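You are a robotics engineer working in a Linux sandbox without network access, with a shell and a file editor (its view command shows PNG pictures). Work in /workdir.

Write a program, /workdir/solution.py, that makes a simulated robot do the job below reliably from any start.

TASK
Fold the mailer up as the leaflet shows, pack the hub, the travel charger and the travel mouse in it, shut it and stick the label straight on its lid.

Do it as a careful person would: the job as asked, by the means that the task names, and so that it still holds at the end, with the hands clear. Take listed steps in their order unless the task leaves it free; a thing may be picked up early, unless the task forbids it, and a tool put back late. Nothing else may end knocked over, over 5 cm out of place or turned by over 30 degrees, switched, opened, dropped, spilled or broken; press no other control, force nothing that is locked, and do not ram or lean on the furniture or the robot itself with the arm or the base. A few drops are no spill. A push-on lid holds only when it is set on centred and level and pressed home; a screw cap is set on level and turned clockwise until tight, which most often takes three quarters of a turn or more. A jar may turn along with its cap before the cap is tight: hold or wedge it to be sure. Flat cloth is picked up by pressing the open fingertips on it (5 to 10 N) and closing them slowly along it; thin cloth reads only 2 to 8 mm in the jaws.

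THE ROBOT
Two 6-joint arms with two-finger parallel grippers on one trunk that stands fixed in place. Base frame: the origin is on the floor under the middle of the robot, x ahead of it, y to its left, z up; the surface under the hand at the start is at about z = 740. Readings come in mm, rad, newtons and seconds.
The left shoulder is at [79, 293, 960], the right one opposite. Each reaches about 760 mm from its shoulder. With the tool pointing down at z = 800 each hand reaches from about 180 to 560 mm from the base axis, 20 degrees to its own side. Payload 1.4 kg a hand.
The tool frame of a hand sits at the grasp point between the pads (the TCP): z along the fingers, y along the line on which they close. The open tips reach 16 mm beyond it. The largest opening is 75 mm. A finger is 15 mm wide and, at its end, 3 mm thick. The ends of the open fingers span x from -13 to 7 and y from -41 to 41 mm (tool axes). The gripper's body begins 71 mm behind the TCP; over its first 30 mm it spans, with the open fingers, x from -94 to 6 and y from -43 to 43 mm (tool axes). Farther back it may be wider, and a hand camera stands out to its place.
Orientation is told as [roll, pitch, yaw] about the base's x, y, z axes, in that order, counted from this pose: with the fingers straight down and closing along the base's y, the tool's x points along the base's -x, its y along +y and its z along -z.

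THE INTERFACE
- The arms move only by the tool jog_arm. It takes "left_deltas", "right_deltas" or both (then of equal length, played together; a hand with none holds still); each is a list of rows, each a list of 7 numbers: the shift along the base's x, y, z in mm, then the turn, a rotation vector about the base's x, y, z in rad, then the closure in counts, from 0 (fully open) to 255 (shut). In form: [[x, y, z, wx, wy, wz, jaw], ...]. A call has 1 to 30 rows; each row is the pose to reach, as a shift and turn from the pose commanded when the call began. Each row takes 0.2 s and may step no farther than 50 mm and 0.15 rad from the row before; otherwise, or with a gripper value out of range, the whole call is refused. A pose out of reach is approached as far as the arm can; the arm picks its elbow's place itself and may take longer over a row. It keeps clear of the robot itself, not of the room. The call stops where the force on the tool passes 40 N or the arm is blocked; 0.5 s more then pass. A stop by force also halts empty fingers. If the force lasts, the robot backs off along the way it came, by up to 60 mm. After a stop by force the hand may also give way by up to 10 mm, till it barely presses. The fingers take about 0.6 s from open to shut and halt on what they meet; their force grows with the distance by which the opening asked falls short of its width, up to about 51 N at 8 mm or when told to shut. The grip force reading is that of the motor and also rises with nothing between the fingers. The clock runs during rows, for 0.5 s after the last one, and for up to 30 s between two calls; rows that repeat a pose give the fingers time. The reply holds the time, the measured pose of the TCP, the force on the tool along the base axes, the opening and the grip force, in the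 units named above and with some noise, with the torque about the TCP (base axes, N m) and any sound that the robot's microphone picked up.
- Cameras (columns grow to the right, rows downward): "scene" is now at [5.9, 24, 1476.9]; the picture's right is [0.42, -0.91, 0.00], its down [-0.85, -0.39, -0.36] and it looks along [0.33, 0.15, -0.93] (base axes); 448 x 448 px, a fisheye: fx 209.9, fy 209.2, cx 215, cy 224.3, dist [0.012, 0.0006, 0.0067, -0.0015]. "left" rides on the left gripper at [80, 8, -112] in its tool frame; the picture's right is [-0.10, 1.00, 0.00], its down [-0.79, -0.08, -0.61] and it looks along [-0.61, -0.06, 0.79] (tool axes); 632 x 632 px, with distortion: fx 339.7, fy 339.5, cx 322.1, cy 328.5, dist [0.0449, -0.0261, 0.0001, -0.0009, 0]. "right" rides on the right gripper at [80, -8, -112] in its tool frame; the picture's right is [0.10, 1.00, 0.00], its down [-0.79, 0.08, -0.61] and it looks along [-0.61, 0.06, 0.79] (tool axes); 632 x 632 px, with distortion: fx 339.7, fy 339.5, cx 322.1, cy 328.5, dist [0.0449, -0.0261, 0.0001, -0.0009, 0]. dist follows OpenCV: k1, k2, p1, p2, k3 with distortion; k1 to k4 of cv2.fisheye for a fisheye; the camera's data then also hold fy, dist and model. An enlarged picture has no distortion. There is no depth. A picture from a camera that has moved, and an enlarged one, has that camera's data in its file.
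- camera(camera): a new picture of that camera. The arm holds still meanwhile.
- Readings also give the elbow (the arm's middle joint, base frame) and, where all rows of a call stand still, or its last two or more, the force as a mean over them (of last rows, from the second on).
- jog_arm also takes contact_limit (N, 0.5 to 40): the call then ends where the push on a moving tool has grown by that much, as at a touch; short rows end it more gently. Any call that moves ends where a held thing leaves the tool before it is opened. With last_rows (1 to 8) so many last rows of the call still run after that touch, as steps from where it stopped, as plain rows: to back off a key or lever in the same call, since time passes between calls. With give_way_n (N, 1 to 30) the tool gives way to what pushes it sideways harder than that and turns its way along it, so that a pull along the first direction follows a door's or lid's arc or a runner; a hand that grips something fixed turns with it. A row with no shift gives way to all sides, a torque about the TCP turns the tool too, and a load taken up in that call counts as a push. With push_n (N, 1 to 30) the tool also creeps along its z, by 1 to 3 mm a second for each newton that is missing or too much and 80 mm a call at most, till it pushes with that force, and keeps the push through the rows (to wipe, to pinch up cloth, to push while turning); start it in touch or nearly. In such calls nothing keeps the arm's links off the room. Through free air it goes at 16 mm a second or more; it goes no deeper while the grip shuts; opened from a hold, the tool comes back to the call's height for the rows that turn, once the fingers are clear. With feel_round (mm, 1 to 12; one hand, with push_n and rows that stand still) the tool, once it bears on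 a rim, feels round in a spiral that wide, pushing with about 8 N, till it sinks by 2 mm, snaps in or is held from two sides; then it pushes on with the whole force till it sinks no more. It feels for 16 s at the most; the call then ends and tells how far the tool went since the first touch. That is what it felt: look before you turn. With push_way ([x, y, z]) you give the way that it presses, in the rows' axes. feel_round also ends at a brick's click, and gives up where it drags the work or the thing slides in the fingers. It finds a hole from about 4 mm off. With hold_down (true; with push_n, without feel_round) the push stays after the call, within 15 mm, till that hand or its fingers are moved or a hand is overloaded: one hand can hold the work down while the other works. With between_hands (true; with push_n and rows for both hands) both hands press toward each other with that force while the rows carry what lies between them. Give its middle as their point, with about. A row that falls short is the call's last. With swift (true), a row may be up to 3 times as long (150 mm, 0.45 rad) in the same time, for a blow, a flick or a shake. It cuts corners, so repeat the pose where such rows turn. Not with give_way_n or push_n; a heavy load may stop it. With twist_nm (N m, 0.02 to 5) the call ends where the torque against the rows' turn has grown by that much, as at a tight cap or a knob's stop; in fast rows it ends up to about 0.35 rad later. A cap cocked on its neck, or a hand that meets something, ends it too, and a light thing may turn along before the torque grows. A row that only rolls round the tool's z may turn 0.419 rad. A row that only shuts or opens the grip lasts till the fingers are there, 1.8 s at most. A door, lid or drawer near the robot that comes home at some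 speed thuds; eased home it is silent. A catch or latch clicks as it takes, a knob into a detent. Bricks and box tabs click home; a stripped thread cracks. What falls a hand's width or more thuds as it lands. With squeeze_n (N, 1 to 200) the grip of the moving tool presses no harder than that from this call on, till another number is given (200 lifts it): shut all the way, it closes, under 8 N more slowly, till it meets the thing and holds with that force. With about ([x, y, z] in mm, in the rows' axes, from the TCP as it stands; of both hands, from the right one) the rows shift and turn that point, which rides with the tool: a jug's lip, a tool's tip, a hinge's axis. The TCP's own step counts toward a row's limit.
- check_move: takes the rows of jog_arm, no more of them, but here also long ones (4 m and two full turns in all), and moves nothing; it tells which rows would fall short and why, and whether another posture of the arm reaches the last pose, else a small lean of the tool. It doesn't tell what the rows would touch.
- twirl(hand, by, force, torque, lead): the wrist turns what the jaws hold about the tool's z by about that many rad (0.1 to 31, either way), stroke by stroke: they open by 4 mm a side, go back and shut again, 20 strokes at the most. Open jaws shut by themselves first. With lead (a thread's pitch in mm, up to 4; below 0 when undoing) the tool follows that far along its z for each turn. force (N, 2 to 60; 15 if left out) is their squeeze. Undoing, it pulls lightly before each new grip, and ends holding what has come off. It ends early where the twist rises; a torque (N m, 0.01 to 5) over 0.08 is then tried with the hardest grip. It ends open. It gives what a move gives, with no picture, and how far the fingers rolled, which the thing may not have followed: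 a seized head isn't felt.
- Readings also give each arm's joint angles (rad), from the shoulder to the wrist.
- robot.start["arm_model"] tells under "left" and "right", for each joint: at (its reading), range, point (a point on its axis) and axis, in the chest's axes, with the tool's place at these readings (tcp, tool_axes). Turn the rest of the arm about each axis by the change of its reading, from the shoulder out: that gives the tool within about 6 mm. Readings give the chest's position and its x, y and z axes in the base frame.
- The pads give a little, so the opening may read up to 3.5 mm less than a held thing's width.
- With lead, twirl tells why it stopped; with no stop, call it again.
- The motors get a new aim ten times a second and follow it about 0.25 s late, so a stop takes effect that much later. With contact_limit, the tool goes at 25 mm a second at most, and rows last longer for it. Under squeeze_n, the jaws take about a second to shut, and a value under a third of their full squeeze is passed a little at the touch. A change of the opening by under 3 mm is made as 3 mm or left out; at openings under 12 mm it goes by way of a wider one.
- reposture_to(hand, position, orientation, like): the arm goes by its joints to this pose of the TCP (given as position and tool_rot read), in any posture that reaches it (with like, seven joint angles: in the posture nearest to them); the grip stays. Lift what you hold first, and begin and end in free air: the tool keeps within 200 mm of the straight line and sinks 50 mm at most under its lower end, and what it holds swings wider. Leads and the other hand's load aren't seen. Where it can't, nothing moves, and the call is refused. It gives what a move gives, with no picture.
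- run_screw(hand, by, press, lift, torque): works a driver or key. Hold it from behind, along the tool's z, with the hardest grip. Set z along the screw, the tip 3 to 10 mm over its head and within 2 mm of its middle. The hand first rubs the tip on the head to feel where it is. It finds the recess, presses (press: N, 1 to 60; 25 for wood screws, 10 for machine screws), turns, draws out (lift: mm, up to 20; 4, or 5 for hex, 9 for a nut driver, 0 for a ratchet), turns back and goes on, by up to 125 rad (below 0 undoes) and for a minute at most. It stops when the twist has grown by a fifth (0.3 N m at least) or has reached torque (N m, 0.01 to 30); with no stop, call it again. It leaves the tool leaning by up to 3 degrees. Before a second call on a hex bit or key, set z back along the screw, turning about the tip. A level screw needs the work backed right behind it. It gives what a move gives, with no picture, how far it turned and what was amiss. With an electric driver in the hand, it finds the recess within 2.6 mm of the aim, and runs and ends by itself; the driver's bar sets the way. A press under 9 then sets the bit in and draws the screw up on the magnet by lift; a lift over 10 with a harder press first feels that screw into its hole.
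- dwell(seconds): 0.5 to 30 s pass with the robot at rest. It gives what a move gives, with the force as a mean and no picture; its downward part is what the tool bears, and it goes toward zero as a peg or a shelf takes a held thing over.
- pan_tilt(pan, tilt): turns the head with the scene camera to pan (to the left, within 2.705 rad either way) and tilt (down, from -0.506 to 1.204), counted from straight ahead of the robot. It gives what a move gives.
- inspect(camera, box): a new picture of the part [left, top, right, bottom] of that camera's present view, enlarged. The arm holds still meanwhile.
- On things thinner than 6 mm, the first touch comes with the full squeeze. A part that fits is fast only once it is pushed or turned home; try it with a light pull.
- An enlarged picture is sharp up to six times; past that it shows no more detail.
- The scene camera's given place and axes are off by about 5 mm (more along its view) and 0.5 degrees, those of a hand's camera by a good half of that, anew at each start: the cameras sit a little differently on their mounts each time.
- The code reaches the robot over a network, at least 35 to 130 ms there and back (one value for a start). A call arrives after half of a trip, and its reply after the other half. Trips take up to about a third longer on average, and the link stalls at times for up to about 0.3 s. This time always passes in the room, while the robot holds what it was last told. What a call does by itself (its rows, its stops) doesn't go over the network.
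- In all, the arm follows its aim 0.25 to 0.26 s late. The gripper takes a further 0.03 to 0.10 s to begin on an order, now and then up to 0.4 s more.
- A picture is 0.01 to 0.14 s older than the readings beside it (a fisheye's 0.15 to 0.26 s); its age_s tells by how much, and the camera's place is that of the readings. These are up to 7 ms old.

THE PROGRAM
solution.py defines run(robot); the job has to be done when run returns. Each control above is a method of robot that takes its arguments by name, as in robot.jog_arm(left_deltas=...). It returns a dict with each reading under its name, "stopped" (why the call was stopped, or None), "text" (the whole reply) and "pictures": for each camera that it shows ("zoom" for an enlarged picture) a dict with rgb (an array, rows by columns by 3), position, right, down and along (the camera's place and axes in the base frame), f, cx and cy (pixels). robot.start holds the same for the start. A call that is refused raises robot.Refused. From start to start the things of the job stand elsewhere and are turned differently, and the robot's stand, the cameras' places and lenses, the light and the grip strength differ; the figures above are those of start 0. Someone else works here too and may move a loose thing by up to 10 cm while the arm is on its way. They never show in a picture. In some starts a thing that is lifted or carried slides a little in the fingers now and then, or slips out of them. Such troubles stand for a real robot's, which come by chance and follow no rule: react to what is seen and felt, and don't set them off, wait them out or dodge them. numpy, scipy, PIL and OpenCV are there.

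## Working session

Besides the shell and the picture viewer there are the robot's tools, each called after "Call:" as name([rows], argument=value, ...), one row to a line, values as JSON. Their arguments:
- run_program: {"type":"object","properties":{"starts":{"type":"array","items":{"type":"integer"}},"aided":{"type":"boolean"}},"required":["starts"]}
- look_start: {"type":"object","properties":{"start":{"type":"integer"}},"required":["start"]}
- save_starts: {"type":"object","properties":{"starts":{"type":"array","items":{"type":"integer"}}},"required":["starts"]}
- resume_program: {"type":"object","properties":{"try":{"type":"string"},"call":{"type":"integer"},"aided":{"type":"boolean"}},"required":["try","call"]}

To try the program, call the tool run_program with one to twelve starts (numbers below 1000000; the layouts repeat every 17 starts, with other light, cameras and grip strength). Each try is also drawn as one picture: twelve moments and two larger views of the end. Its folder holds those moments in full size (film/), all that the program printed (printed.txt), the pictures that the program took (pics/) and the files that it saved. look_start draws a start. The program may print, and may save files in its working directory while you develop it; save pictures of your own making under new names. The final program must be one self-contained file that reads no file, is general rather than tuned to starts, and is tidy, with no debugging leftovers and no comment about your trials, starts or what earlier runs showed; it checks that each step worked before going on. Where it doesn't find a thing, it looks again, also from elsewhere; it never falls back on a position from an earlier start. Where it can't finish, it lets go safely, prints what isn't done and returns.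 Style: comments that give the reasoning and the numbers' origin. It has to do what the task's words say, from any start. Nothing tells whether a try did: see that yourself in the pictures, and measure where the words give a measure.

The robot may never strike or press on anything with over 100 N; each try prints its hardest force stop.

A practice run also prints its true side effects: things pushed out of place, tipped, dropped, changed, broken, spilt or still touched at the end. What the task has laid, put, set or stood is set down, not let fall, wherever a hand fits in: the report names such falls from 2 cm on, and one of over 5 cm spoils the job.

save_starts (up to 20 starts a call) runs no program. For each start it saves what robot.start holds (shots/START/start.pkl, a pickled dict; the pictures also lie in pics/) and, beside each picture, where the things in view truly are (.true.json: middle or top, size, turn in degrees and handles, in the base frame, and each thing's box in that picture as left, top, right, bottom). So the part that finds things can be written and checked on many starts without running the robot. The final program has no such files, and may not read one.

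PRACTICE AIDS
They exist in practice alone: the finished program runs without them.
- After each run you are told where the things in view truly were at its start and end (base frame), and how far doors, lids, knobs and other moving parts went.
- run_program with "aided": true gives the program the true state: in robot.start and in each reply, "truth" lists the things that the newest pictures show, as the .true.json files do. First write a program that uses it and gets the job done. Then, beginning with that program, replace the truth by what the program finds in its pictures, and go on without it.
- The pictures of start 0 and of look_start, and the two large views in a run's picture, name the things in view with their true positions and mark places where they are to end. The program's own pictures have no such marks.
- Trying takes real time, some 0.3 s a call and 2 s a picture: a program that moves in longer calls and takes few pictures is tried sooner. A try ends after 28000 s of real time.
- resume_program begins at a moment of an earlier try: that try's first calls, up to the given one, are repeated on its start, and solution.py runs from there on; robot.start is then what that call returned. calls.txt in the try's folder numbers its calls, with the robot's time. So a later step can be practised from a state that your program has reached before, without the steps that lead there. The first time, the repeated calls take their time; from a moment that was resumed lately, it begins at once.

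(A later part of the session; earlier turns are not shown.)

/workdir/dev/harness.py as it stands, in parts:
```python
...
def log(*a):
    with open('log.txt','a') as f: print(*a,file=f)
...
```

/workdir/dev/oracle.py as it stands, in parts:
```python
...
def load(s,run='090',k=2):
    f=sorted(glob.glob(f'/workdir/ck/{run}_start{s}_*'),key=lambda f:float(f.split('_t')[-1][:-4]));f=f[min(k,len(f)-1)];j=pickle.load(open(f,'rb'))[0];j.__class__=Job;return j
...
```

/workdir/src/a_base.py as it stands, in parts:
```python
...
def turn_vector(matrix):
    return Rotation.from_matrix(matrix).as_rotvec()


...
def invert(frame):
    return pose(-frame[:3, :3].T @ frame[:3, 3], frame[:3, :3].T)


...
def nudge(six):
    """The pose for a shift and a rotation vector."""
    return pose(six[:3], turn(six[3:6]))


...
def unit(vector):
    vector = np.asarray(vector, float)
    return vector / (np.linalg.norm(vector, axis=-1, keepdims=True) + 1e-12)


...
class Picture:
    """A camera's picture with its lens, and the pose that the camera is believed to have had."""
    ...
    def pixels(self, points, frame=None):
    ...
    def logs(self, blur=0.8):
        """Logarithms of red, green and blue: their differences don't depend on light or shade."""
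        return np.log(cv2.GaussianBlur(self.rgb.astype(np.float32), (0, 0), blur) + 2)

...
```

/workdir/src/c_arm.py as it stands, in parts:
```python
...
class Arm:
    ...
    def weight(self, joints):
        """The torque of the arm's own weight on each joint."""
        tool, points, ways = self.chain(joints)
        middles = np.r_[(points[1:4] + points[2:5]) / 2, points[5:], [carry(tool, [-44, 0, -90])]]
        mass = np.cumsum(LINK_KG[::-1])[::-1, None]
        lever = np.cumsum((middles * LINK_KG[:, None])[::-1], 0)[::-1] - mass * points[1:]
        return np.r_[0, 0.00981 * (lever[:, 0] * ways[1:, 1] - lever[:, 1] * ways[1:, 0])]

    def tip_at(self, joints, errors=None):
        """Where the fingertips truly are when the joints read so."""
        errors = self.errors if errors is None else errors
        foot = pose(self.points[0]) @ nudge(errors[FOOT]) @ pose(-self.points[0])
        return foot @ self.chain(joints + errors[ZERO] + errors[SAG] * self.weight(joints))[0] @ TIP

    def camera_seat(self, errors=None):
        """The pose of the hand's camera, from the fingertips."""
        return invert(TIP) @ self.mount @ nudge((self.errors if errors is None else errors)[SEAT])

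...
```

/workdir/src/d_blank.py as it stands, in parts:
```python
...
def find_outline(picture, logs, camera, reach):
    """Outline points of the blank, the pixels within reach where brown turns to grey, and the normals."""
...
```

View /workdir/dev/a.png

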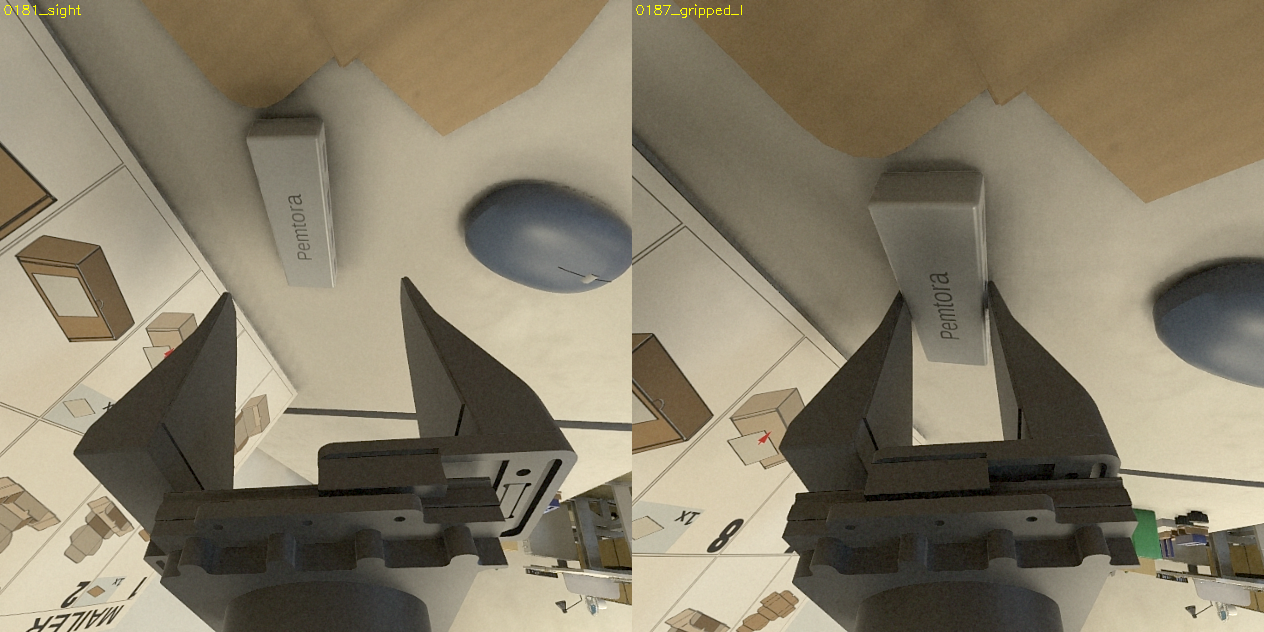

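```bash
cd /workdir && sed -i 's/^q=carry(job.box.*/q=carry(job.box,edge_points(OUTLINE,3)[0]*[1,1,0]+[0,0,3])/' dev/t60.py && python dev/t60.py runs/101_start81/snaps/0181_sight hub; cat src/d_blank.py | sed -n 60,128p
```

```text
{'name': 'hub', 'centre': [637.0, 309.0, 748.0], 'size': [105.0, 34.0, 17.0], 'yaw': -99.0, 'tilt': 0, 'foot_top_z': [740.0, 757.0]}
true [638.4 306.7 -98.7] head [637.9 304.5  80.5]
0.4199693631727573 [650.3 305.1  80.6]
cam [581.2 176.8 908.5] told [583.6 178.8 915.5]
1 [0.04, 1.02, 0.87, 0.95, 1.89, 1.49] [22.96, -5.818, -7.02, 0.007, -0.014, 0.0, -0.007, -0.002, 0.004, 0.086, -0.005, -0.052, 3.785, -0.959, -2.898, -0.005, -0.003, -0.0, -0.0, 0.001, 0.0, 0.006, 0.007, -0.0]
-1 [-0.54, -0.06, 1.77, 1.39, 1.57, -0.49] [14.054, -12.583, -1.087, -0.011, -0.008, -0.0, -0.013, -0.004, 0.006, 0.029, -0.082, 0.041, -0.33, -2.603, 0.227, -0.004, -0.001, 0.001, 0.0, 0.001, 0.0, 0.007, 0.009, -0.0]
    good = (peak > 0.15) & (abs(fine) <= 0.6) & (before > 0) & (after > 0)
    # In the logarithms a blurred edge lies 0.3 pixels inside the card.
    found = at + across * (steps[top + 8] + fine / 2 + 0.3)[:, None]
    return points[good], found[good], across[good]


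def fit_outline(picture, camera_for, spread, reaches):
    """Fit the numbers that camera_for turns into the camera's pose in the blank's frame.

    Returns them with the covariance of that pose, or None if the outline wasn't found."""
    logs, spread = picture.logs(), np.asarray(spread, float)
    numbers = np.zeros(len(spread))
    for reach in reaches:
        points, found, across = find_outline(picture, logs, camera_for(numbers), reach)
        if len(points) < 70:                                # of some 250
            return None

        def misses(camera):
            return np.sum((picture.pixels(points, camera) - found) * across, 1)
        numbers = least_squares(lambda x: np.r_[misses(camera_for(x)), x / spread * reach ** 2 / 200], numbers,
                                loss="cauchy", f_scale=reach / 5, x_scale=spread, ftol=1e-4).x
    camera = camera_for(numbers)
    if np.median(abs(misses(camera))) > 0.6:
        return None
    slopes = np.array([(misses(camera @ nudge(step)) - misses(camera)) / 1e-4 for step in 1e-4 * np.eye(6)])
    return numbers, np.linalg.inv(slopes @ slopes.T) * 0.5 ** 2


def finger_end(picture, near):
    """The pixel at the top of the dark fingertip near the given one; None against a dark ground."""
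    zoom, half = 4, 16
    left, top = int(near[0]) - half, int(near[1]) - half
    patch = picture.rgb[top:top + 2 * half + 8, left:left + 2 * half].mean(-1)
    patch = cv2.resize(patch, None, fx=zoom, fy=zoom, interpolation=cv2.INTER_CUBIC)
    dark, light = np.percentile(patch[-8 * zoom:], 10), np.percentile(patch, 60)
    if light < 1.6 * dark:
        return None
    _, blobs, stats, _ = cv2.connectedComponentsWithStats((patch < (dark + light) / 2).astype(np.uint8))
    finger = 1 + stats[1:, cv2.CC_STAT_AREA].argmax()
    row = stats[finger, cv2.CC_STAT_TOP]
    columns = np.nonzero(blobs[row:row + 3 * zoom] == finger)[1]
    return np.array([left + (columns.mean() + 0.5) / zoom, top + row / zoom]) - 0.5 if row else None


def sight_blank(arm, picture, blank):
    """Learn about an arm's errors from its camera's picture of the blank, which lies at a known pose."""
    ends = [finger_end(picture, near) for near in picture.pixels(FINGER_ENDS, arm.camera_seat())]
    if all(end is not None for end in ends):
        arm.finger_ends.append(ends)
    guess = invert(blank) @ picture.frame
    # At first the camera may be off by 8 degrees, which is 48 pixels.
    reaches = (50, 40, 30, 20, 10, 5, 3, 3) if len(arm.sightings) < 3 else (20, 10, 5, 3, 3)
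    fit = fit_outline(picture, lambda x: guess @ nudge(x), [10, 10, 10, 0.08, 0.08, 0.08], reaches)
    if fit is None:
        return
    # The model of the arm is itself good to 0.3 mm and a thousandth of a rad.
    weights = np.linalg.cholesky(np.linalg.inv(fit[1] + np.diag([0.3] * 3 + [0.001] * 3) ** 2)).T
    arm.sightings.append((arm.joints - arm.slack, invert(blank @ guess @ nudge(fit[0])), weights))

    def misses(errors):
        seat, out = arm.camera_seat(errors), [(errors - USUAL) / SPREAD]
        for joints, into_camera, weight in arm.sightings:
            off = into_camera @ arm.tip_at(joints, errors) @ seat
            out.append(weight @ np.r_[off[:3, 3], off[2, 1], off[0, 2], off[1, 0]])
        if arm.finger_ends:
            out.append((picture.pixels(FINGER_ENDS, seat) - np.median(arm.finger_ends, 0)).ravel() / 0.3)
        return np.concatenate(out)
    arm.errors = least_squares(misses, arm.errors, loss="soft_l1", f_scale=2, x_scale=SPREAD, ftol=1e-3).x
```

View /workdir/dev/a.png

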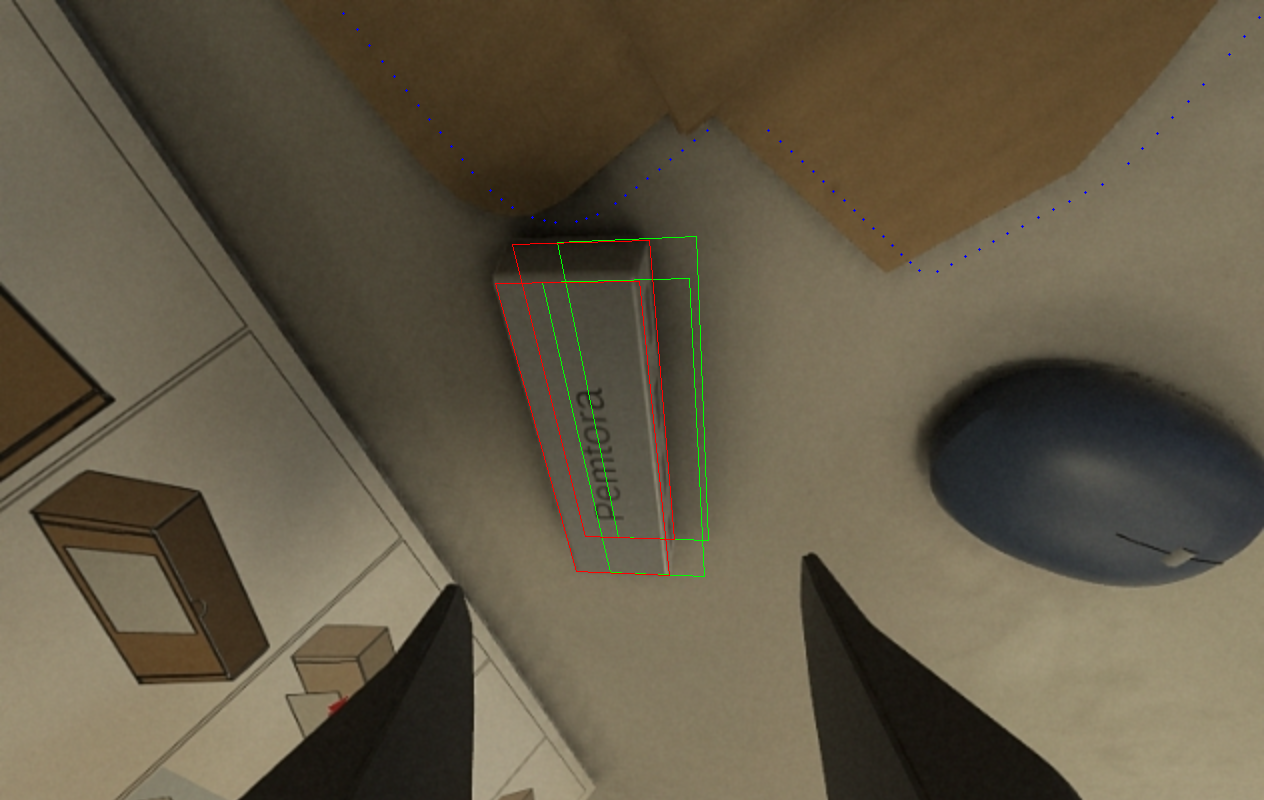

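```bash
cd /workdir && cat > dev/t61.py <<'E'
import sys;sys.path.insert(0,'/workdir/dev')
from harness import *
rows=[]
for r in sorted(glob.glob('runs/09[0-8]_*')+glob.glob('runs/10[1-9]_*')):
    if not os.path.exists(r+'/log.txt'): continue
    for l in open(r+'/log.txt'):
        m=re.match(r'\[(\d+)\] sight (.*?) (\d\.\d+) .*err\[(.*)\]',l)
        if not m: continue
        f=f'{r}/snaps/{int(m[1]):04d}_sight.pkl'
        if not os.path.exists(f): continue
        d=pickle.load(open(f,'rb'));e=np.array(m[4].split(),float)
        c=d['frame'];side=min(d['arms'],key=lambda s:-abs(d['arms'][s]['joints']-PARKED).sum() if False else -s*c[1,3])
        j=d['arms'][side]['joints'];fw=unit(c[:2,2]*1);
        rows.append((np.hypot(*e[:2]),r[5:],m[2],m[3],side,np.round(j,2).tolist(),np.round(e[:2],1).tolist(),round(e[:2]@fw,1),round(e[:2]@[-fw[1],fw[0]],1)))
rows.sort(reverse=True);print(len(rows))
for r in rows[:22]: print(*r[1:])
a=np.array([[r[-2],r[-1]] for r in rows]);print(a.mean(0),a.std(0))
E
python dev/t61.py; sed -n 1,60p src/d_blank.py | grep -n "FINGER_ENDS\|def "
```

```text
118
101_start81 hub 0.42 1 [0.04, 1.02, 0.87, 0.95, 1.89, 1.49] [11.9, -1.6] 2.5 -11.7
101_start98 hub 0.43 1 [0.04, 1.01, 0.89, 0.93, 1.88, 1.48] [11.3, -3.8] 0.2 -11.9
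090_start64 hub 0.37 1 [0.04, 1.02, 0.88, 0.94, 1.89, 1.5] [10.9, -1.7] 2.1 -10.8
090_start67 travel mouse 0.36 1 [-0.2, 0.47, 1.95, 0.18, 1.62, 0.08] [-8.8, -1.4] -8.9 0.8
090_start65 travel mouse 0.54 -1 [-0.55, -0.04, 1.75, 1.39, 1.58, -0.5] [2.2, 7.9] 7.1 4.1
091_start66 label 0.62 -1 [0.05, 0.39, 2.37, -0.6, 1.56, -1.56] [-7.4, -2.3] -6.6 4.1
090_start55 travel mouse 0.41 1 [-0.07, 0.66, 1.65, 0.3, 1.64, -0.02] [-6.0, 1.2] -5.9 1.8
090_start65 travel mouse 0.36 1 [0.26, 0.31, 2.17, 0.33, 2.0, 0.84] [-5.6, -2.1] -5.9 1.2
098_start75 travel mouse 0.41 1 [0.24, 0.73, 1.5, 0.48, 1.97, 0.72] [-5.5, 0.8] -4.5 3.2
098_start68 travel mouse 0.54 1 [-0.13, 0.82, 1.34, 0.57, 1.23, -0.52] [-4.3, 3.4] -5.5 0.5
090_start63 hub 0.43 1 [-0.03, 0.25, 2.17, 0.57, 1.3, -1.09] [2.4, 4.6] -2.9 4.3
098_start70 travel mouse 0.48 1 [0.12, 0.53, 1.86, 0.2, 1.55, -0.01] [-4.7, 0.3] -4.7 -0.4
098_start74 travel mouse 0.45 1 [-0.05, 0.4, 2.04, 0.3, 1.18, -0.67] [-0.9, 4.4] -3.8 2.4
098_start80 travel mouse 0.47 1 [-0.1, 0.38, 2.07, 0.26, 1.26, -0.67] [-1.8, 4.1] -3.9 2.2
090_start55 travel mouse 0.59 1 [-0.03, 0.67, 1.54, 0.64, 1.72, 0.27] [2.3, 3.7] 3.4 2.7
090_start61 travel mouse 0.63 1 [0.15, 0.25, 2.18, 0.38, 1.71, 0.42] [-4.1, 1.4] -3.8 2.1
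098_start69 travel charger 0.73 -1 [-0.01, 0.29, 2.12, 0.45, 1.78, 0.8] [2.5, -3.4] 4.1 -0.9
090_start66 travel mouse 0.42 1 [0.02, 0.29, 2.2, 0.33, 2.04, 0.85] [-4.1, -1.0] -3.4 2.5
090_start63 travel mouse 0.62 1 [0.74, 0.26, 2.15, 0.52, 1.33, -0.93] [1.3, 3.8] -3.9 0.9
098_start74 label 0.66 -1 [0.19, 0.67, 1.82, -0.24, 2.04, -1.12] [-3.4, -2.0] -3.8 -0.9
098_start80 hub 0.57 1 [0.01, 0.19, 2.26, 0.46, 1.88, 0.74] [2.7, 2.7] 3.8 0.1
090_start66 hub 0.63 1 [0.0, 0.65, 1.59, 0.59, 1.42, -0.48] [0.4, 3.7] -1.6 3.4
[-0.4  0.5] [2.5 2.5]
10:FINGER_ENDS = np.array([[5.5, -39.7, -0.3], [5.5, 39.7, -0.3]])
13:def grid(xs, ys, z):
18:def tints(logs):
22:def spot_blank(picture):
42:def find_outline(picture, logs, camera, reach):
```

```bash
cd /workdir && cat > dev/t62.py <<'E'
import sys;sys.path.insert(0,'/workdir/dev')
from harness import *
import harness
for f in sys.argv[1:]:
    d=pickle.load(open(f+'.pkl','rb'));rgb=cv2.imread(f+'.png')[...,::-1].copy()
    p=Picture(dict(d['data'],rgb=rgb),d['frame'])
    job,n=pickle.load(open(sorted(glob.glob('/workdir/ck/%s_*'%f.split('/')[1]),key=os.path.getmtime)[0],'rb'))
    guess=invert(job.box)@p.frame;logs=p.logs();x=np.zeros(6);spread=np.array([10,10,10,.08,.08,.08])
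    for reach in (40,30,20,10,5,3,3):
        pts,found,across=find_outline(p,logs,guess@nudge(x),reach)
        mis=lambda x:np.sum((p.pixels(pts,guess@nudge(x))-found)*across,1)
        x=least_squares(lambda x:np.r_[mis(x),x/spread*reach**2/200],x,loss='cauchy',f_scale=reach/5,x_scale=spread).x
    T=job.box@guess@nudge(x)
    print(len(pts),np.median(abs(mis(x))),'shift',(T-p.frame)[:3,3],'turn mrad',1000*turn_vector(T[:3,:3]@p.frame[:3,:3].T))
    a=job.arms[1]
    for j,ic,w in a.sightings:
        off=ic@a.tip_at(j)@a.camera_seat();print(np.round(j,2).tolist(),off[:3,3],1000*turn_vector(off[:3,:3]))
    print(d['arms'][1]['joints'].round(3).tolist(),d['arms'][1]['goal'].round(3).tolist(),a.weight(d['arms'][1]['joints']))
E
python dev/t62.py runs/101_start81/snaps/0181_sight runs/101_start81/snaps/0187_gripped_l runs/101_start98/snaps/0199_sight
```

```text
32 0.16392893106019768 shift [-6.   4.5 -3.4] turn mrad [ 0.4 13.7 10.8]
[0.45, 0.54, 1.34, 1.08, 1.53, 0.1] [ 0.4  0.3 -0.2] [ 0.9  1.6 -3.3]
[0.37, 0.23, 1.86, 0.65, 1.46, 1.22] [ 0.4 -0.1 -0.2] [ 0.1 -1.4 -1.1]
[0.02, 0.59, 1.49, 0.95, 0.95, 0.44] [ 0.1 -0.2  0.2] [ 0.1 -0.9  1.5]
[0.0, 0.37, 1.83, 0.72, 0.89, -0.67] [ 0.1  0.4 -0.1] [-0.4  1.7  1.6]
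[0.11, 0.6, 1.38, 1.11, 1.04, -1.5] [ 0.5 -0.1  0.2] [-1.1 -3.3 -1.3]
[0.37, 0.29, 1.74, 0.82, 1.39, -1.91] [ 0.2 -0.3  0. ] [-1.6 -0.2  1.1]
[0.73, 0.03, 2.22, 0.35, 1.82, -0.68] [-0.2  0.1 -0.2] [3.3 1.  0.1]
[0.82, 0.07, 2.17, 0.36, 1.99, 0.59] [-0.5 -0.2 -0.2] [ 0.5  0.4 -0.2]
[0.042, 1.024, 0.868, 0.951, 1.889, 1.488] [0.043, 1.017, 0.883, 0.936, 1.893, 1.49] [ 0.  12.4  5.3  0.5 -0.2  0. ]
27 0.10700826679693483 shift [-9.8  7.4 -3.7] turn mrad [-1.4  7.4 13. ]
[0.45, 0.54, 1.34, 1.08, 1.53, 0.1] [ 0.4  0.3 -0.2] [ 0.9  1.6 -3.3]
[0.37, 0.23, 1.86, 0.65, 1.46, 1.22] [ 0.4 -0.1 -0.2] [ 0.1 -1.4 -1.1]
[0.02, 0.59, 1.49, 0.95, 0.95, 0.44] [ 0.1 -0.2  0.2] [ 0.1 -0.9  1.5]
[0.0, 0.37, 1.83, 0.72, 0.89, -0.67] [ 0.1  0.4 -0.1] [-0.4  1.7  1.6]
[0.11, 0.6, 1.38, 1.11, 1.04, -1.5] [ 0.5 -0.1  0.2] [-1.1 -3.3 -1.3]
[0.37, 0.29, 1.74, 0.82, 1.39, -1.91] [ 0.2 -0.3  0. ] [-1.6 -0.2  1.1]
[0.73, 0.03, 2.22, 0.35, 1.82, -0.68] [-0.2  0.1 -0.2] [3.3 1.  0.1]
[0.82, 0.07, 2.17, 0.36, 1.99, 0.59] [-0.5 -0.2 -0.2] [ 0.5  0.4 -0.2]
[0.017, 1.189, 0.819, 0.817, 1.89, 1.466] [0.016, 1.188, 0.819, 0.821, 1.887, 1.463] [ 0.  12.9  5.3  0.5 -0.2  0. ]
33 0.09792022079657041 shift [-7.4  4.4 -2.4] turn mrad [-0.1  8.6  6. ]
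[0.44, 0.52, 1.38, 1.07, 1.53, 0.09] [ 0.5  0.4 -0.2] [ 0.9  1.5 -3.8]
[0.37, 0.23, 1.85, 0.65, 1.45, 1.21] [ 0.7 -0.4 -0.2] [-0.5 -3.1  0.3]
[0.02, 0.58, 1.5, 0.94, 0.95, 0.43] [-0.8 -0.4  0.2] [ 0.5 -0.1  0.8]
[0.0, 0.38, 1.81, 0.73, 0.89, -0.69] [ 0.4  0.5 -0.3] [0.3 0.4 0.6]
[0.11, 0.61, 1.36, 1.11, 1.04, -1.51] [ 0.1 -0.5  0.1] [-1.4 -0.3 -0.3]
[0.38, 0.3, 1.74, 0.82, 1.4, -1.91] [-0.  -0.1  0.1] [-0.5  0.1  0.5]
[0.73, 0.03, 2.22, 0.35, 1.82, -0.69] [-0.1  0.1 -0.1] [ 1.4 -0.8  0.8]
[0.81, 0.07, 2.17, 0.36, 1.98, 0.58] [-0.4  0.1  0. ] [ 0.5  2.4 -1.1]
[0.042, 1.013, 0.892, 0.928, 1.885, 1.48] [0.043, 1.014, 0.89, 0.933, 1.893, 1.484] [ 0.  12.4  5.4  0.5 -0.2  0. ]
```

```bash
cd /workdir && cat src/h_label.py
```

```text
# ---------------------------------------------------------------- the label
# Its frame lies under its middle, with x from its free lip toward the feeder's back.

LABEL_X = 45.5                      # half of its length along x
LIP = -15.0                         # from here forward it stands out from the feeder, and here it bends
FLAP = LABEL_X - LIP                # the part beyond that line
CORNER = 41.0                       # from its middle to the fingers, which then lie just within its side
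FEEDER_Z, LID_Z = 75.0, 57.5
LABEL_Y = -21.0                     # the leaflet draws it this far right of the lid's middle
# A way to hold the lip: the corner (the fingers' slanting edges point away from the label), the turn of
# the hand within the plane of its pads, the lean of that plane from upright, and how far the
# fingertips are from the line on which the label bends.
Grip = namedtuple("Grip", "corner skew lean short")
LEANS = (55, 50, 45, 40)            # a flatter hand bends the lip less, but takes more room before the robot
SKEWS = range(-30, 46, 15)
LABEL_GRIPS = sorted((Grip(corner, skew, lean, 15.0) for corner in SIDES for skew in SKEWS for lean in LEANS),
                     key=lambda grip: 10 * (grip.corner != LEFT) + abs(grip.skew) - 4 * grip.lean)
LABEL_STATIONS = np.mgrid[355:416:20, -50:71:40, 0:46:15].reshape(3, -1).T.astype(float)
PRESSING = mirrored(LEFT, 70, 35, 105)      # axes of the hand that presses it on


def pinch(grip, x, y, z, roll=0.0, opening=0.0):
    """The pose, in the label's frame, of a hand whose lower fingertip is at a place; y counts toward its corner."""
    axes = about([1, 0, 0], grip.corner * roll) @ about([0, -1, 0], grip.lean) @ hand(90 * grip.corner, grip.skew, 90)
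    return pose(np.array([x, grip.corner * y, z]) + opening / 2 * np.array([cos(grip.lean), 0, sin(grip.lean)]), axes)


def outline_in(picture, brown, plane, places, rim, out):
    """Of places (x, y, turn) in a plane, the one at which a rim best has paper within it and card outside.

    Returns it with a score that is 1 where that is so all along the rim."""
    def card(step):
        points = placed(places, rim + step * out)
        return np.nan_to_num(picture.sample(brown, carry(plane, np.dstack([points, 0 * points[..., 0]])))).mean(1)
    scores = (card(1) + card(3) - card(-1) - card(-3)) / 4
    return places[scores.argmax()], scores.max()


class Labeller(Shutter):
    """Step 8 of the leaflet."""

    def peel(self, grip):
        """Lift the lip's corner with the lower finger, pinch it, and peel the label off from that corner."""
        arm = self.arms[RIGHT]

        def at(x, y, z, roll=0.0, opening=0.0):
            return on_table(*self.things["label"]) @ pinch(grip, x, y, FEEDER_Z + z, roll, opening)
        self.travel({arm: (at(-70, CORNER, 50, 0, 26), FULL_OPENING)})
        self.move(arm, [at(-65, CORNER, 25, 0, 26)] * 2)
        self.expect(self.sight(arm, "label") < 20, "the label isn't where it was")
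        self.move(arm, [at(-65, CORNER, 25, 0, 26), at(-62, CORNER, -9, 0, 26)], 100, opening=26)
        self.settle(arm)
        self.move(arm, [at(-38, CORNER, -9, 0, 26), at(-33, CORNER, 2, 0, 20), at(-28, CORNER, 8, 0, 6)], 40,
                  opening=[26, 20, 6])
        x, z = LIP - grip.short * sin(grip.lean), grip.short * cos(grip.lean)
        # Jaws that shut hard at once jerk the paper taut; jaws that stay loose let the peeling turn it.
        self.move(arm, [at(x, CORNER, z)] * 2, opening=0, squeeze_n=7)
        self.move(arm, [arm.aim] * 5, squeeze_n=30)
        trace(self, "pinched", arm)
        # The corner rises on an arc toward the opposite one, so that the glue lets go bit by bit.
        self.move(arm, [at(x + ahead, y, z + up, roll) for up, ahead, y, roll in [
            (8, 2, 41, 5), (18, 5, 38, 10), (30, 8, 32, 14), (42, 10, 24, 17), (56, 12, 15, 17), (75, 12, 5, 12),
            (100, 10, 0, 0)]], 40)
        trace(self, "peeled", arm)

    def over_lid(self, grip, slope, height=0.0):
        """The pose of the hand for which a label that slopes so has its far edge a height over its place on the lid."""
        x, z = -FLAP * cos(slope) - grip.short * sin(grip.lean), FLAP * sin(slope) + grip.short * cos(grip.lean)
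        return self.box @ pose([LABEL_X, LABEL_Y, LID_Z + height]) @ pinch(grip, x, CORNER, z)

    def slip(self, grip, slope):
        """How far the label that hangs 20 mm over the lid has slid out of the jaws, and turned in them; None if unseen.

        The other hand's camera faces it squarely, so that its sagging doesn't show as either."""
        picture, brown = self.view_box(self.arms[LEFT])
        plane = self.box @ pose([LABEL_X, LABEL_Y, LID_Z + 20], about([0, 1, 0], slope))
        places, edge = np.mgrid[-24:24:0.5, :1, -20:20:0.5].reshape(3, -1).T, np.outer(np.arange(-36, 37, 3), [0, 1])
        (out, _, turned), score = outline_in(picture, brown, plane, places, edge, np.array([1, 0]))
        trace(self, "slip", picture, out, turned, score)
        return (out - grip.corner * CORNER * sin(turned), turned) if score > 0.5 else None

    def lay(self, grip):
        """Lay the label down. It sticks where it first touches, so it is set straight while it still hangs free."""
        arm, slope = self.arms[RIGHT], 102 - grip.lean      # it sags by 12 degrees from the plane of the pads
        self.travel({arm: (self.over_lid(grip, slope, 70), 0)})
        self.stroke(self.arms[LEFT], [((75, 30, 135), mirrored(LEFT, 130, 25, 115))], 150)
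        for _ in range(4):
            self.move(arm, [self.over_lid(grip, slope, 20)], 60)
            self.settle(arm)
            slip = self.slip(grip, slope)
            # Paper reads 0.2 to 0.4 mm in the jaws.
            self.expect(slip or arm.gap > 0.1, "the label hasn't come off its feeder")
            out, turned = slip or (0, 0)
            grip = grip._replace(short=grip.short + out, skew=grip.skew - turned)
            if abs(out) < 3 and abs(turned) < 2:
                break
        # On an arc round the far edge's place each corner comes down at that place, however much it sags.
        self.move(arm, [self.over_lid(grip, slope + 20, 15)], 60)
        self.move(arm, [self.over_lid(grip, lower) for lower in np.linspace(slope + 20, 7, 7)], 30)
        trace(self, "laid", arm)

    def label_on_lid(self):
        """The label's place in the mailer's frame, or None if it isn't seen on the lid."""
        picture = self.look(carry(self.box, grid([-90, 90], [-130, 130], LID_Z)).reshape(-1, 3))
        brown, lid = brownness(picture, self.ground), self.box @ pose(LID_Z * UP)
        out = np.repeat([(1, 0), (-1, 0), (0, 1), (0, -1)], 9, 0)
        rim = (out + out[:, ::-1] * np.tile(np.linspace(-0.8, 0.8, 9), 4)[:, None]) * np.divide(LOOKS["label"][:2], 2)
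        place, around = np.array([0, LABEL_Y, 0]), np.mgrid[-10:11, -10:11, -10:11].reshape(3, -1).T
        for step in (2.5, 0.3):
            place, score = outline_in(picture, brown, lid, place + step * around, rim, out)
        trace(self, "label", picture, place, score)
        return place if score > 0.45 else None

    def pin(self):
        """Hold the label down with the other hand while the fingers are drawn out from under its corner."""
        arm, pinner = self.arms[RIGHT], self.arms[LEFT]
        self.stroke(pinner, [((25, LABEL_Y, LID_Z + above), PRESSING) for above in (32, 10)], 150)
        self.settle(pinner)
        self.stroke(pinner, [((25, LABEL_Y, LID_Z), PRESSING)], 30, -3 * UP)
        self.move(arm, [arm.aim] * 3 + [arm.aim @ pose([0, 0, -30])], 40, opening=9, squeeze_n=200)
        trace(self, "out", arm, pinner)
        self.move(arm, [pose(self.in_room([25, -140, 20])) @ arm.aim, self.beside(arm)], 150)
        self.unhold(pinner)

    def press_on(self):
        """Dab the label on all over, from its middle out; a wiping finger would drag it."""
        arm = self.arms[LEFT]
        for x, ys in ((0, (0, -20, -41, 20, 41)), (30, range(41, -42, -20)), (-28, range(-41, 42, 20))):
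            for y in ys:
                # The lip is still bent up from the jaws, so the finger comes down on it from higher.
                dab = [((x, LABEL_Y + y, LID_Z + z), PRESSING) for z in (22 if x < 0 else 10, 0, 0, 10)]
                self.stroke(arm, dab, 100, np.outer([0, 0, -6, 0], UP))
        self.let_go(arm, 0, (0, 50, 30))
        trace(self, "stuck")

    def label_grip(self):
        """The plainest grip in which the label can be peeled and laid, and where the box has to stand for it."""
        for grip in LABEL_GRIPS:
            with suppress(Stuck):
                if self.rehearse(lambda job: job.peel(grip), self.place)[0] < 60:
                    cost, place, _ = self.station(lambda job: (job.lay(grip), job.pin(), job.press_on()), BOX_SHAPE,
                                                  self.place, np.r_[[self.place], LABEL_STATIONS])
                    if cost < 300:
                        return grip, place
        raise Stuck("the label is out of reach")

    def turn_box(self, goal):
        """Drag the shut box to a place by its lid."""
        for _ in range(4):
            if np.any(abs(shift(self.place, goal)) > [10, 12, 4]):
                self.drag(goal, np.array([(0, 75), (0, -75)]), LID_Z)
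                self.survey()

    def stick_label(self):
        """Fetch the label, unless it is on the lid already, and press it on."""
        self.park(*self.arms.values())
        self.survey()
        grip = None
        if self.label_on_lid() is None:
            self.seek("label")
            grip, place = self.label_grip()
            trace(self, "note", grip, place)
            self.turn_box(place)
        self.stand_by(self.arms[LEFT])
        if grip:
            self.peel(grip)
            self.lay(grip)
            self.pin()
        self.press_on()
        self.park(*self.arms.values())
        self.survey()
        place = self.label_on_lid()
        self.expect(place is not None and abs(place[2]) < 5, "the label isn't straight on the lid")
```

```bash
cd /workdir && cat src/e_move.py
```

```text
# ---------------------------------------------------------------- moving the mailer about

MIDDLE = np.array([[45.0, 0.0]])    # of the smallest circle round the flat blank
# Where a fingertip may press to drag the blank; the first 16 stay low when its back crease is bent.
DRAG_POINTS = np.array([(x, side * y) for x, y in [
    (30, 185), (-30, 185), (30, 130), (-30, 130), (-85, 122), (-85, 40), (0, 60), (85, 122), (180, 110), (245, 55),
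    (170, 30)] for side in SIDES])
# Lines along a hand's edges, in its own frame: x from and to, y with shut fingers, z, and the share
# of the opening that adds to y. Fingers first, then their rail, the motors and the camera.
HAND_POINTS = np.array([(x, side * y, z, side * share) for side in SIDES for x0, x1, y, z, share in [
    (-5, 6, 3, 0, 0.5), (-30, 6, 10, -26, 0.5), (-52, 6, 19, -47, 0.5), (-93, 6, 24, -66, 0.5),
    (-93, 6, 24, -82, 0.5), (-82, -3, 43, -82, 0), (-82, -3, 43, -102, 0), (-82, -3, 15, -102, 0),
    (-92, -14, 24, -135, 0), (-78, -10, 28, -168, 0), (-78, -10, 28, -200, 0), (-78, -10, 28, -235, 0),
    (72, 102, 20, -124, 0), (72, 102, 20, -154, 0)] for x in np.linspace(x0, x1, 2 + (x1 - x0) // 25)])
WALLS_SHAPE = np.array(rectangle(-65, 75, -223, 223), float)    # what the mailer covers with two walls up
BOX_SHAPE = np.array(rectangle(-60, 85, -140, 140), float)      # and with all four
USUAL_PLACE = np.array([355.0, -10.0, 0.0])     # of the mailer: both hands have the most play round it
OVERHANG = 18.0                     # of the floor at the table's edge, to tip the blank; it would fall at 110
NEAREST = 203.0                     # at about 197 the flat blank's front edge meets the robot's column
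STATIONS = np.mgrid[325:426:10, -150:131:10, -25:11:5].reshape(3, -1).T.astype(float)    # what both can reach
# A place for a step, with its cost and the points through which the hands then pass.
Choice = namedtuple("Choice", "cost place points")


def hand_points(tip, opening):
    return carry(tip, HAND_POINTS[:, :3] + opening * np.outer(HAND_POINTS[:, 3], [0, 1, 0]))


def off_plate(tcp, opening):
    """How far a hand keeps from the plate that carries the arms. The robot judges that by the pose it reads."""
    x, _, z = hand_points(tcp @ TIP, opening).T
    return np.max([x - 158, z - 855, 790 - z], 0).min()


def distances(taken):
    """For each cell of the map how far it is from the cells taken; negative within them."""
    outside, inside = (cv2.distanceTransform(np.uint8(part), cv2.DIST_L2, 5) for part in (taken == 0, taken > 0))
    return CELL * np.minimum(outside - inside, 500)


def hindrance(arm, target, opening, heights):
    """How many points of a hand would meet something at a pose; infinite if the arm can't take it."""
    joints, points = arm.posture(target), hand_points(target, opening)
    if joints is None or arm.leeway(joints) < 0.04 or off_plate(arm.chain(joints)[0], opening) < 12:
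        return np.inf
    return np.sum(points[:, 2] - TABLE_Z < heights[cells(points)] - 1)


class Mover(Bench):
    """Moving the hands round the mailer, choosing places for it and dragging it there."""

    def in_room(self, vectors):
        """Shifts or forces that are given along the mailer's axes, along the robot's."""
        return np.asarray(vectors, float) @ self.box[:3, :3].T

    def spot(self, place, axes, point=(0, 0, 0)):
        """The pose of a hand that has a point of its own at a place; place and axes in the mailer's frame."""
        return self.box @ pose(np.asarray(place, float) - axes @ point, axes)

    def lag(self, arm):
        """What a hand lacks to its aim, in the mailer's frame."""
        return (arm.aim - arm.tip)[:3, 3] @ self.box[:3, :3]

    def travel(self, targets):
        """Swing hands {arm: (pose, opening)} through the air to poses that are high over the table."""
        self.rise(*targets)
        postures = {arm: arm.posture(target) for arm, (target, _) in targets.items()}
        if any(joints is None for joints in postures.values()):
            raise Stuck("a place is out of reach")
        self.play({arm: arm.swing(joints, targets[arm][1]) for arm, joints in postures.items()})

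    def stand_by(self, *arms):
        """Beside the mailer the hands hide little of it, and can turn any way."""
        self.travel({arm: (self.beside(arm), arm.opening) for arm in arms})

    def beside(self, arm):
        return pose([max(self.place[0] - 45, 300), self.place[1] + arm.side * 210, TABLE_Z + 110],
                    mirrored(arm.side, 0, 25, 90))

    def hop(self, targets, height=70.0):
        """Bring hands {arm: (pose, opening)} to poses by way of a height over the table."""
        plans = {}
        for arm, (target, opening) in targets.items():
            ends = [pose([0, 0, max(0, TABLE_Z + height - end[2, 3])]) @ end for end in (arm.aim, target)]
            plans[arm] = arm.along([*ends, target], 180, opening=[arm.opening, opening, opening])
        self.play(plans)
        self.settle(*targets)

    def hold(self, arm, place, axes, force=22.0, height=70.0):
        """Pin the card to the table under the shut fingers, so that friction holds it against half that force."""
        target = self.spot([*place, CARD], axes)
        self.hop({arm: (pose(20 * UP) @ target, 0)}, height)
        self.move(arm, [target, target], 40, [(0, 0, 0), -force * UP])

    def unhold(self, *arms):
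        self.play({arm: arm.along([arm.tip, pose(30 * UP) @ arm.tip], 80) for arm in arms})

    def withdraw(self):
        """Let go of whatever the hands touch, draw them out the way that their fingers point, and park them."""
        for arm in self.arms.values():
            with suppress(Stuck):
                if arm.opening == 0 and arm.gap > 20:       # goods are set down first
                    self.move(arm, [pose((TABLE_Z + 4 - arm.tip[2, 3]) * UP) @ arm.tip], 25, contact_limit=8)
            with suppress(Stuck):
                self.move(arm, [arm.tip] * 3, opening=min(arm.gap + 14, FULL_OPENING), squeeze_n=200)
                self.move(arm, [arm.aim @ pose([0, 0, -50])])
        self.park(*self.arms.values())

    def insist(self, step, tries=4):
        """Do a step; where it goes wrong, let go, see how the mailer lies, and begin it again."""
        for _ in range(tries - 1):
            try:
                return step()
            except Stuck as trouble:
                print(f"Trying again, as {trouble}.")
                trace(self, "trouble", trouble, *self.arms.values())
            with suppress(Stuck):
                self.withdraw()
                if self.ground is not None:
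                    self.locate()
        return step()

    def rehearse(self, step, place):
        """Go through step(job) in the mind, with the mailer at a place.

        Returns a cost for coming near a joint's limit or the robot's plate, the points that the
        hands pass, and the moments {side: (joints, push, opening)} of the whole step."""
        twin, moves, moments = copy.copy(self), [], []
        twin.place, twin.arms = np.array(place), {side: copy.copy(arm) for side, arm in self.arms.items()}

        def play(plans, **_):
            for i in range(max(len(plan) for plan in plans.values())):
                for arm in (arm for arm in plans if i < len(plans[arm])):
                    moves.append((arm, *plans[arm][i]))
                    arm.joints, arm.push, arm.opening = plans[arm][i]
                    arm.goal = arm.joints
                moments.append({side: (arm.goal, arm.push, arm.opening) for side, arm in twin.arms.items()})
            return "heard: click, click"
        twin.play = play
        twin.settle = twin.rest = twin.survey = twin.expect = twin.sight = lambda *_: True
        twin.slip = lambda *_: None
        try:
            twin.stand_by(*twin.arms.values())
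            del moves[:], moments[:-1]
            step(twin)
        except Stuck:
            return np.inf, None, None
        leeway = min(arm.leeway(joints) for arm, joints, _, _ in moves)
        plate = min(off_plate(arm.asked(joints, push), opening) for arm, joints, push, opening in moves)
        points = np.concatenate([hand_points(arm.tip_at(joints), opening) for arm, joints, _, opening in moves])
        return 3000 * max(0, 0.05 - leeway) + 3 * max(0, 14 - plate) ** 2, points, moments

    def clashes(self, moments):
        """In how many of the moments the robot would hold one arm off the other. Only it knows that, so it is asked."""
        steps = [{arm: (pose([0, -4 * side, 0]) @ arm.asked(*moment[side][:2]), moment[side][2])    # 8 mm to spare
                  for side, arm in self.arms.items()} for moment in moments[::2]]
        close, count = [step for step in steps if apart(*(to for to, _ in step.values()))[0] < 260], 0
        for i in range(0, len(close), 20):
            rows = {arm.name + "_deltas": [arm.row(*step[arm]) for step in steps[:1] + close[i:i + 20]]
                    for arm in self.arms.values()}
            short = re.search(r"row ([\d, ]+)\(.*other arm", self.robot.check_move(**rows)["text"])
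            count += 2 * len(short[1].split(",")) if short else 0
        return count

    def station(self, step, shape, before, places=STATIONS):
        """Choose where the mailer, which covers a shape, is to lie for a step."""
        # Costs count as mm off the usual place. Having to move the mailer at all counts 50.
        cost = np.linalg.norm((places - USUAL_PLACE) * [1.5, 1, 3], axis=1)
        cost += 50 * np.any(places != before, 1)
        cost += 1e4 * (placed(places, PANELS["floor"][3])[..., 0].min(1) < self.edge - OVERHANG - 1)
        for first in places[np.argsort(cost)]:
            if (points := self.rehearse(step, first)[1]) is not None:
                break
        else:
            return Choice(np.inf, before, None)
        # The hands take the same room round the mailer wherever it lies. They are to keep 14 mm off other things.
        points = np.unique(6 * np.round(carry(invert(on_table(*first)), points) / 6), axis=0)
        points = np.r_[points, edge_points(shape, 25)[0]]
        for height in (LOW, TALL):
            room, low = distances(self.heights >= height), points[points[:, 2] < height]
            cost += [12 * max(0, 14 - room[cells(placed(place, low))].min()) for place in places]
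        best, guess = Choice(np.inf, before, None), np.zeros(len(places))
        for _ in range(200):
            i = np.argmin(cost + guess)
            if cost[i] + guess[i] >= best.cost:
                break
            lack, points, moments = self.rehearse(step, places[i])
            if cost[i] + lack < best.cost and (count := self.clashes(moments)):
                lack += 60 + 5 * count
            best = min(best, Choice(cost[i] + lack, places[i], points), key=lambda choice: choice.cost)
            # Places near a poor one are likely to be poor too.
            guess = np.maximum(guess, min(lack, 200) * np.exp(-np.sum(((places - places[i]) / [15, 25, 8]) ** 2, 1)))
            guess[i] = np.inf
        return best

    def expect(self, worked, trouble):
        if not worked:
            raise Stuck(trouble)

    def route(self, start, goal):
        """Places, one drag apart, by which the flat blank gets to a goal without touching what has to stay."""
        room, turned = distances(self.heights), shift(start, goal)[2]
        rim = edge_points(OUTLINE, 40)[0][:, :2] - MIDDLE
        ends = placed([start, goal], MIDDLE)[:, 0]
        # A way leads by one stop, and the blank turns before it, at it or after it.
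        stops = grid(np.arange(self.edge + 130, 500, 20), np.arange(-200, 201, 20), 0).reshape(-1, 3)[:, :2]
        ways = [np.c_[[ends[0], stop, stop, ends[1]], start[2] + turned * np.array([0, *shares, 1])]
                for stop in [ends[1], *stops] for shares in ((1, 1), (0.5, 0.5), (0, 0), (0, 1), (0.25, 0.75))]

        def cost(way):
            gaps = room[cells(placed(np.linspace(way[:-1], way[1:], 10), rim))].min(-1)
            lengths = np.linalg.norm(np.diff(way, axis=0) * [1, 1, 3], axis=1)
            return lengths @ (1 + np.mean(np.maximum(0, 25 - gaps) ** 2, 0) / 40) + 30 * np.count_nonzero(lengths > 1)
        way, places = min(ways, key=cost), []
        for a, b in zip(way, way[1:]):
            count = int(np.ceil(max(abs(b - a) / [200, 200, 40]) - 0.02))
            places += [np.r_[placed(a + (b - a) * (i + 1) / count, -MIDDLE)[0], a[2] + (b - a)[2] * (i + 1) / count]
                       for i in range(count)]
        return places

    def drag_way(self, arm, tracks, top, other):
        """The poses of a hand along the track farthest out on its side that it can follow, clear of the other's way."""
        heights = self.heights_but()
        for track in sorted(tracks, key=lambda track: -min(arm.side * track[:, 1])):
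            out = track - arm.points[0, :2]
            # Beyond 400 mm from its shoulder a hand has to lean outward.
            lean = np.interp(np.linalg.norm(out, axis=1).max(), [380, 620], [0, 45])
            for twist in ((30, 65) if top == CARD else (-35,)) if track[:, 0].min() > self.edge + 12 else ():
                axes = hand(bearing(out[3]) - arm.side * twist, lean, bearing(out[3]))
                way = [pose([*point, TABLE_Z + top], axes) for point in track]
                tried = [way[0], way[3], way[5], pose(100 * UP) @ way[0], pose(30 * UP) @ way[5]]
                if (all(cdist(hand_points(a, 0), hand_points(b, 0)).min() > 35 for a, b in zip(way, other))
                        and not any(hindrance(arm, at, 0, heights) for at in tried)):
                    return way
        raise Stuck("the mailer is out of reach")

    def drag(self, goal, points, top=CARD):
        """Drag the mailer to a place under two fingertips, which press on two of the points."""
        tracks = placed(np.linspace(self.place, self.place + shift(self.place, goal), 6), points)
        # A fingertip creeps over the card by 2 mm and a sixth of its way, so it starts that much behind.
        tracks += (tracks - tracks.mean(0)) * (0.17 + 2 / (np.linalg.norm(tracks[5] - tracks[0], axis=1)[:, None] + 1))
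        ways, way = {}, []
        for arm in self.arms.values():
            ways[arm] = way = self.drag_way(arm, tracks.swapaxes(0, 1), top, way)
        self.travel({arm: (pose(100 * UP) @ way[0], 0) for arm, way in ways.items()})
        self.hop({arm: (pose(25 * UP) @ way[0], 0) for arm, way in ways.items()})
        self.play({arm: arm.along(way[:1] * 2, 50, [(0, 0, 0), -8 * UP]) for arm, way in ways.items()})
        # The push is right only at the height where the card stopped the finger.
        slips = {arm: arm.tip[:3, 3] - way[0][:3, 3] for arm, way in ways.items()}
        ways = {arm: pose(slips[arm] * UP) @ way for arm, way in ways.items()}
        # The table's friction takes 3 N; what the soft arms still lag is then made up.
        pulls = {arm: 3 * unit(np.diff(way, axis=0)[:, :3, 3]) - 8 * UP for arm, way in ways.items()}
        with suppress(Stuck):           # a drag that ends early is seen by the caller's look
            self.play({arm: arm.along(way[1:], 80, pulls[arm]) for arm, way in ways.items()})
            for _ in range(4):
                lags = {arm: (way[-1][:3, 3] + slips[arm] - arm.tip[:3, 3]) * [1, 1, 0] for arm, way in ways.items()}
                if max(map(np.linalg.norm, lags.values())) < 2 or "out of reach" in self.play(
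                        {arm: arm.along([pose(lag) @ arm.aim], 40, arm.push) for arm, lag in lags.items()}):
                    break
        self.unhold(*ways)
        self.place = np.array(goal, float)
        self.park(*ways)

    def slide(self, goal, near_enough):
        """Bring the blank to a place, looking after each drag where it has got to."""
        places = self.route(self.place, goal)
        for _ in range(len(places) + 6):
            if len(places) <= 1 and np.all(abs(shift(self.place, goal)) < near_enough):
                return
            self.drag(places.pop(0) if places else goal, DRAG_POINTS[:16] if self.folds else DRAG_POINTS)
            if self.locate() > 40:
                places = self.route(self.place, goal)
            trace(self, "dragged", self.place, goal)
        raise Stuck("the blank doesn't slide to its place")
```

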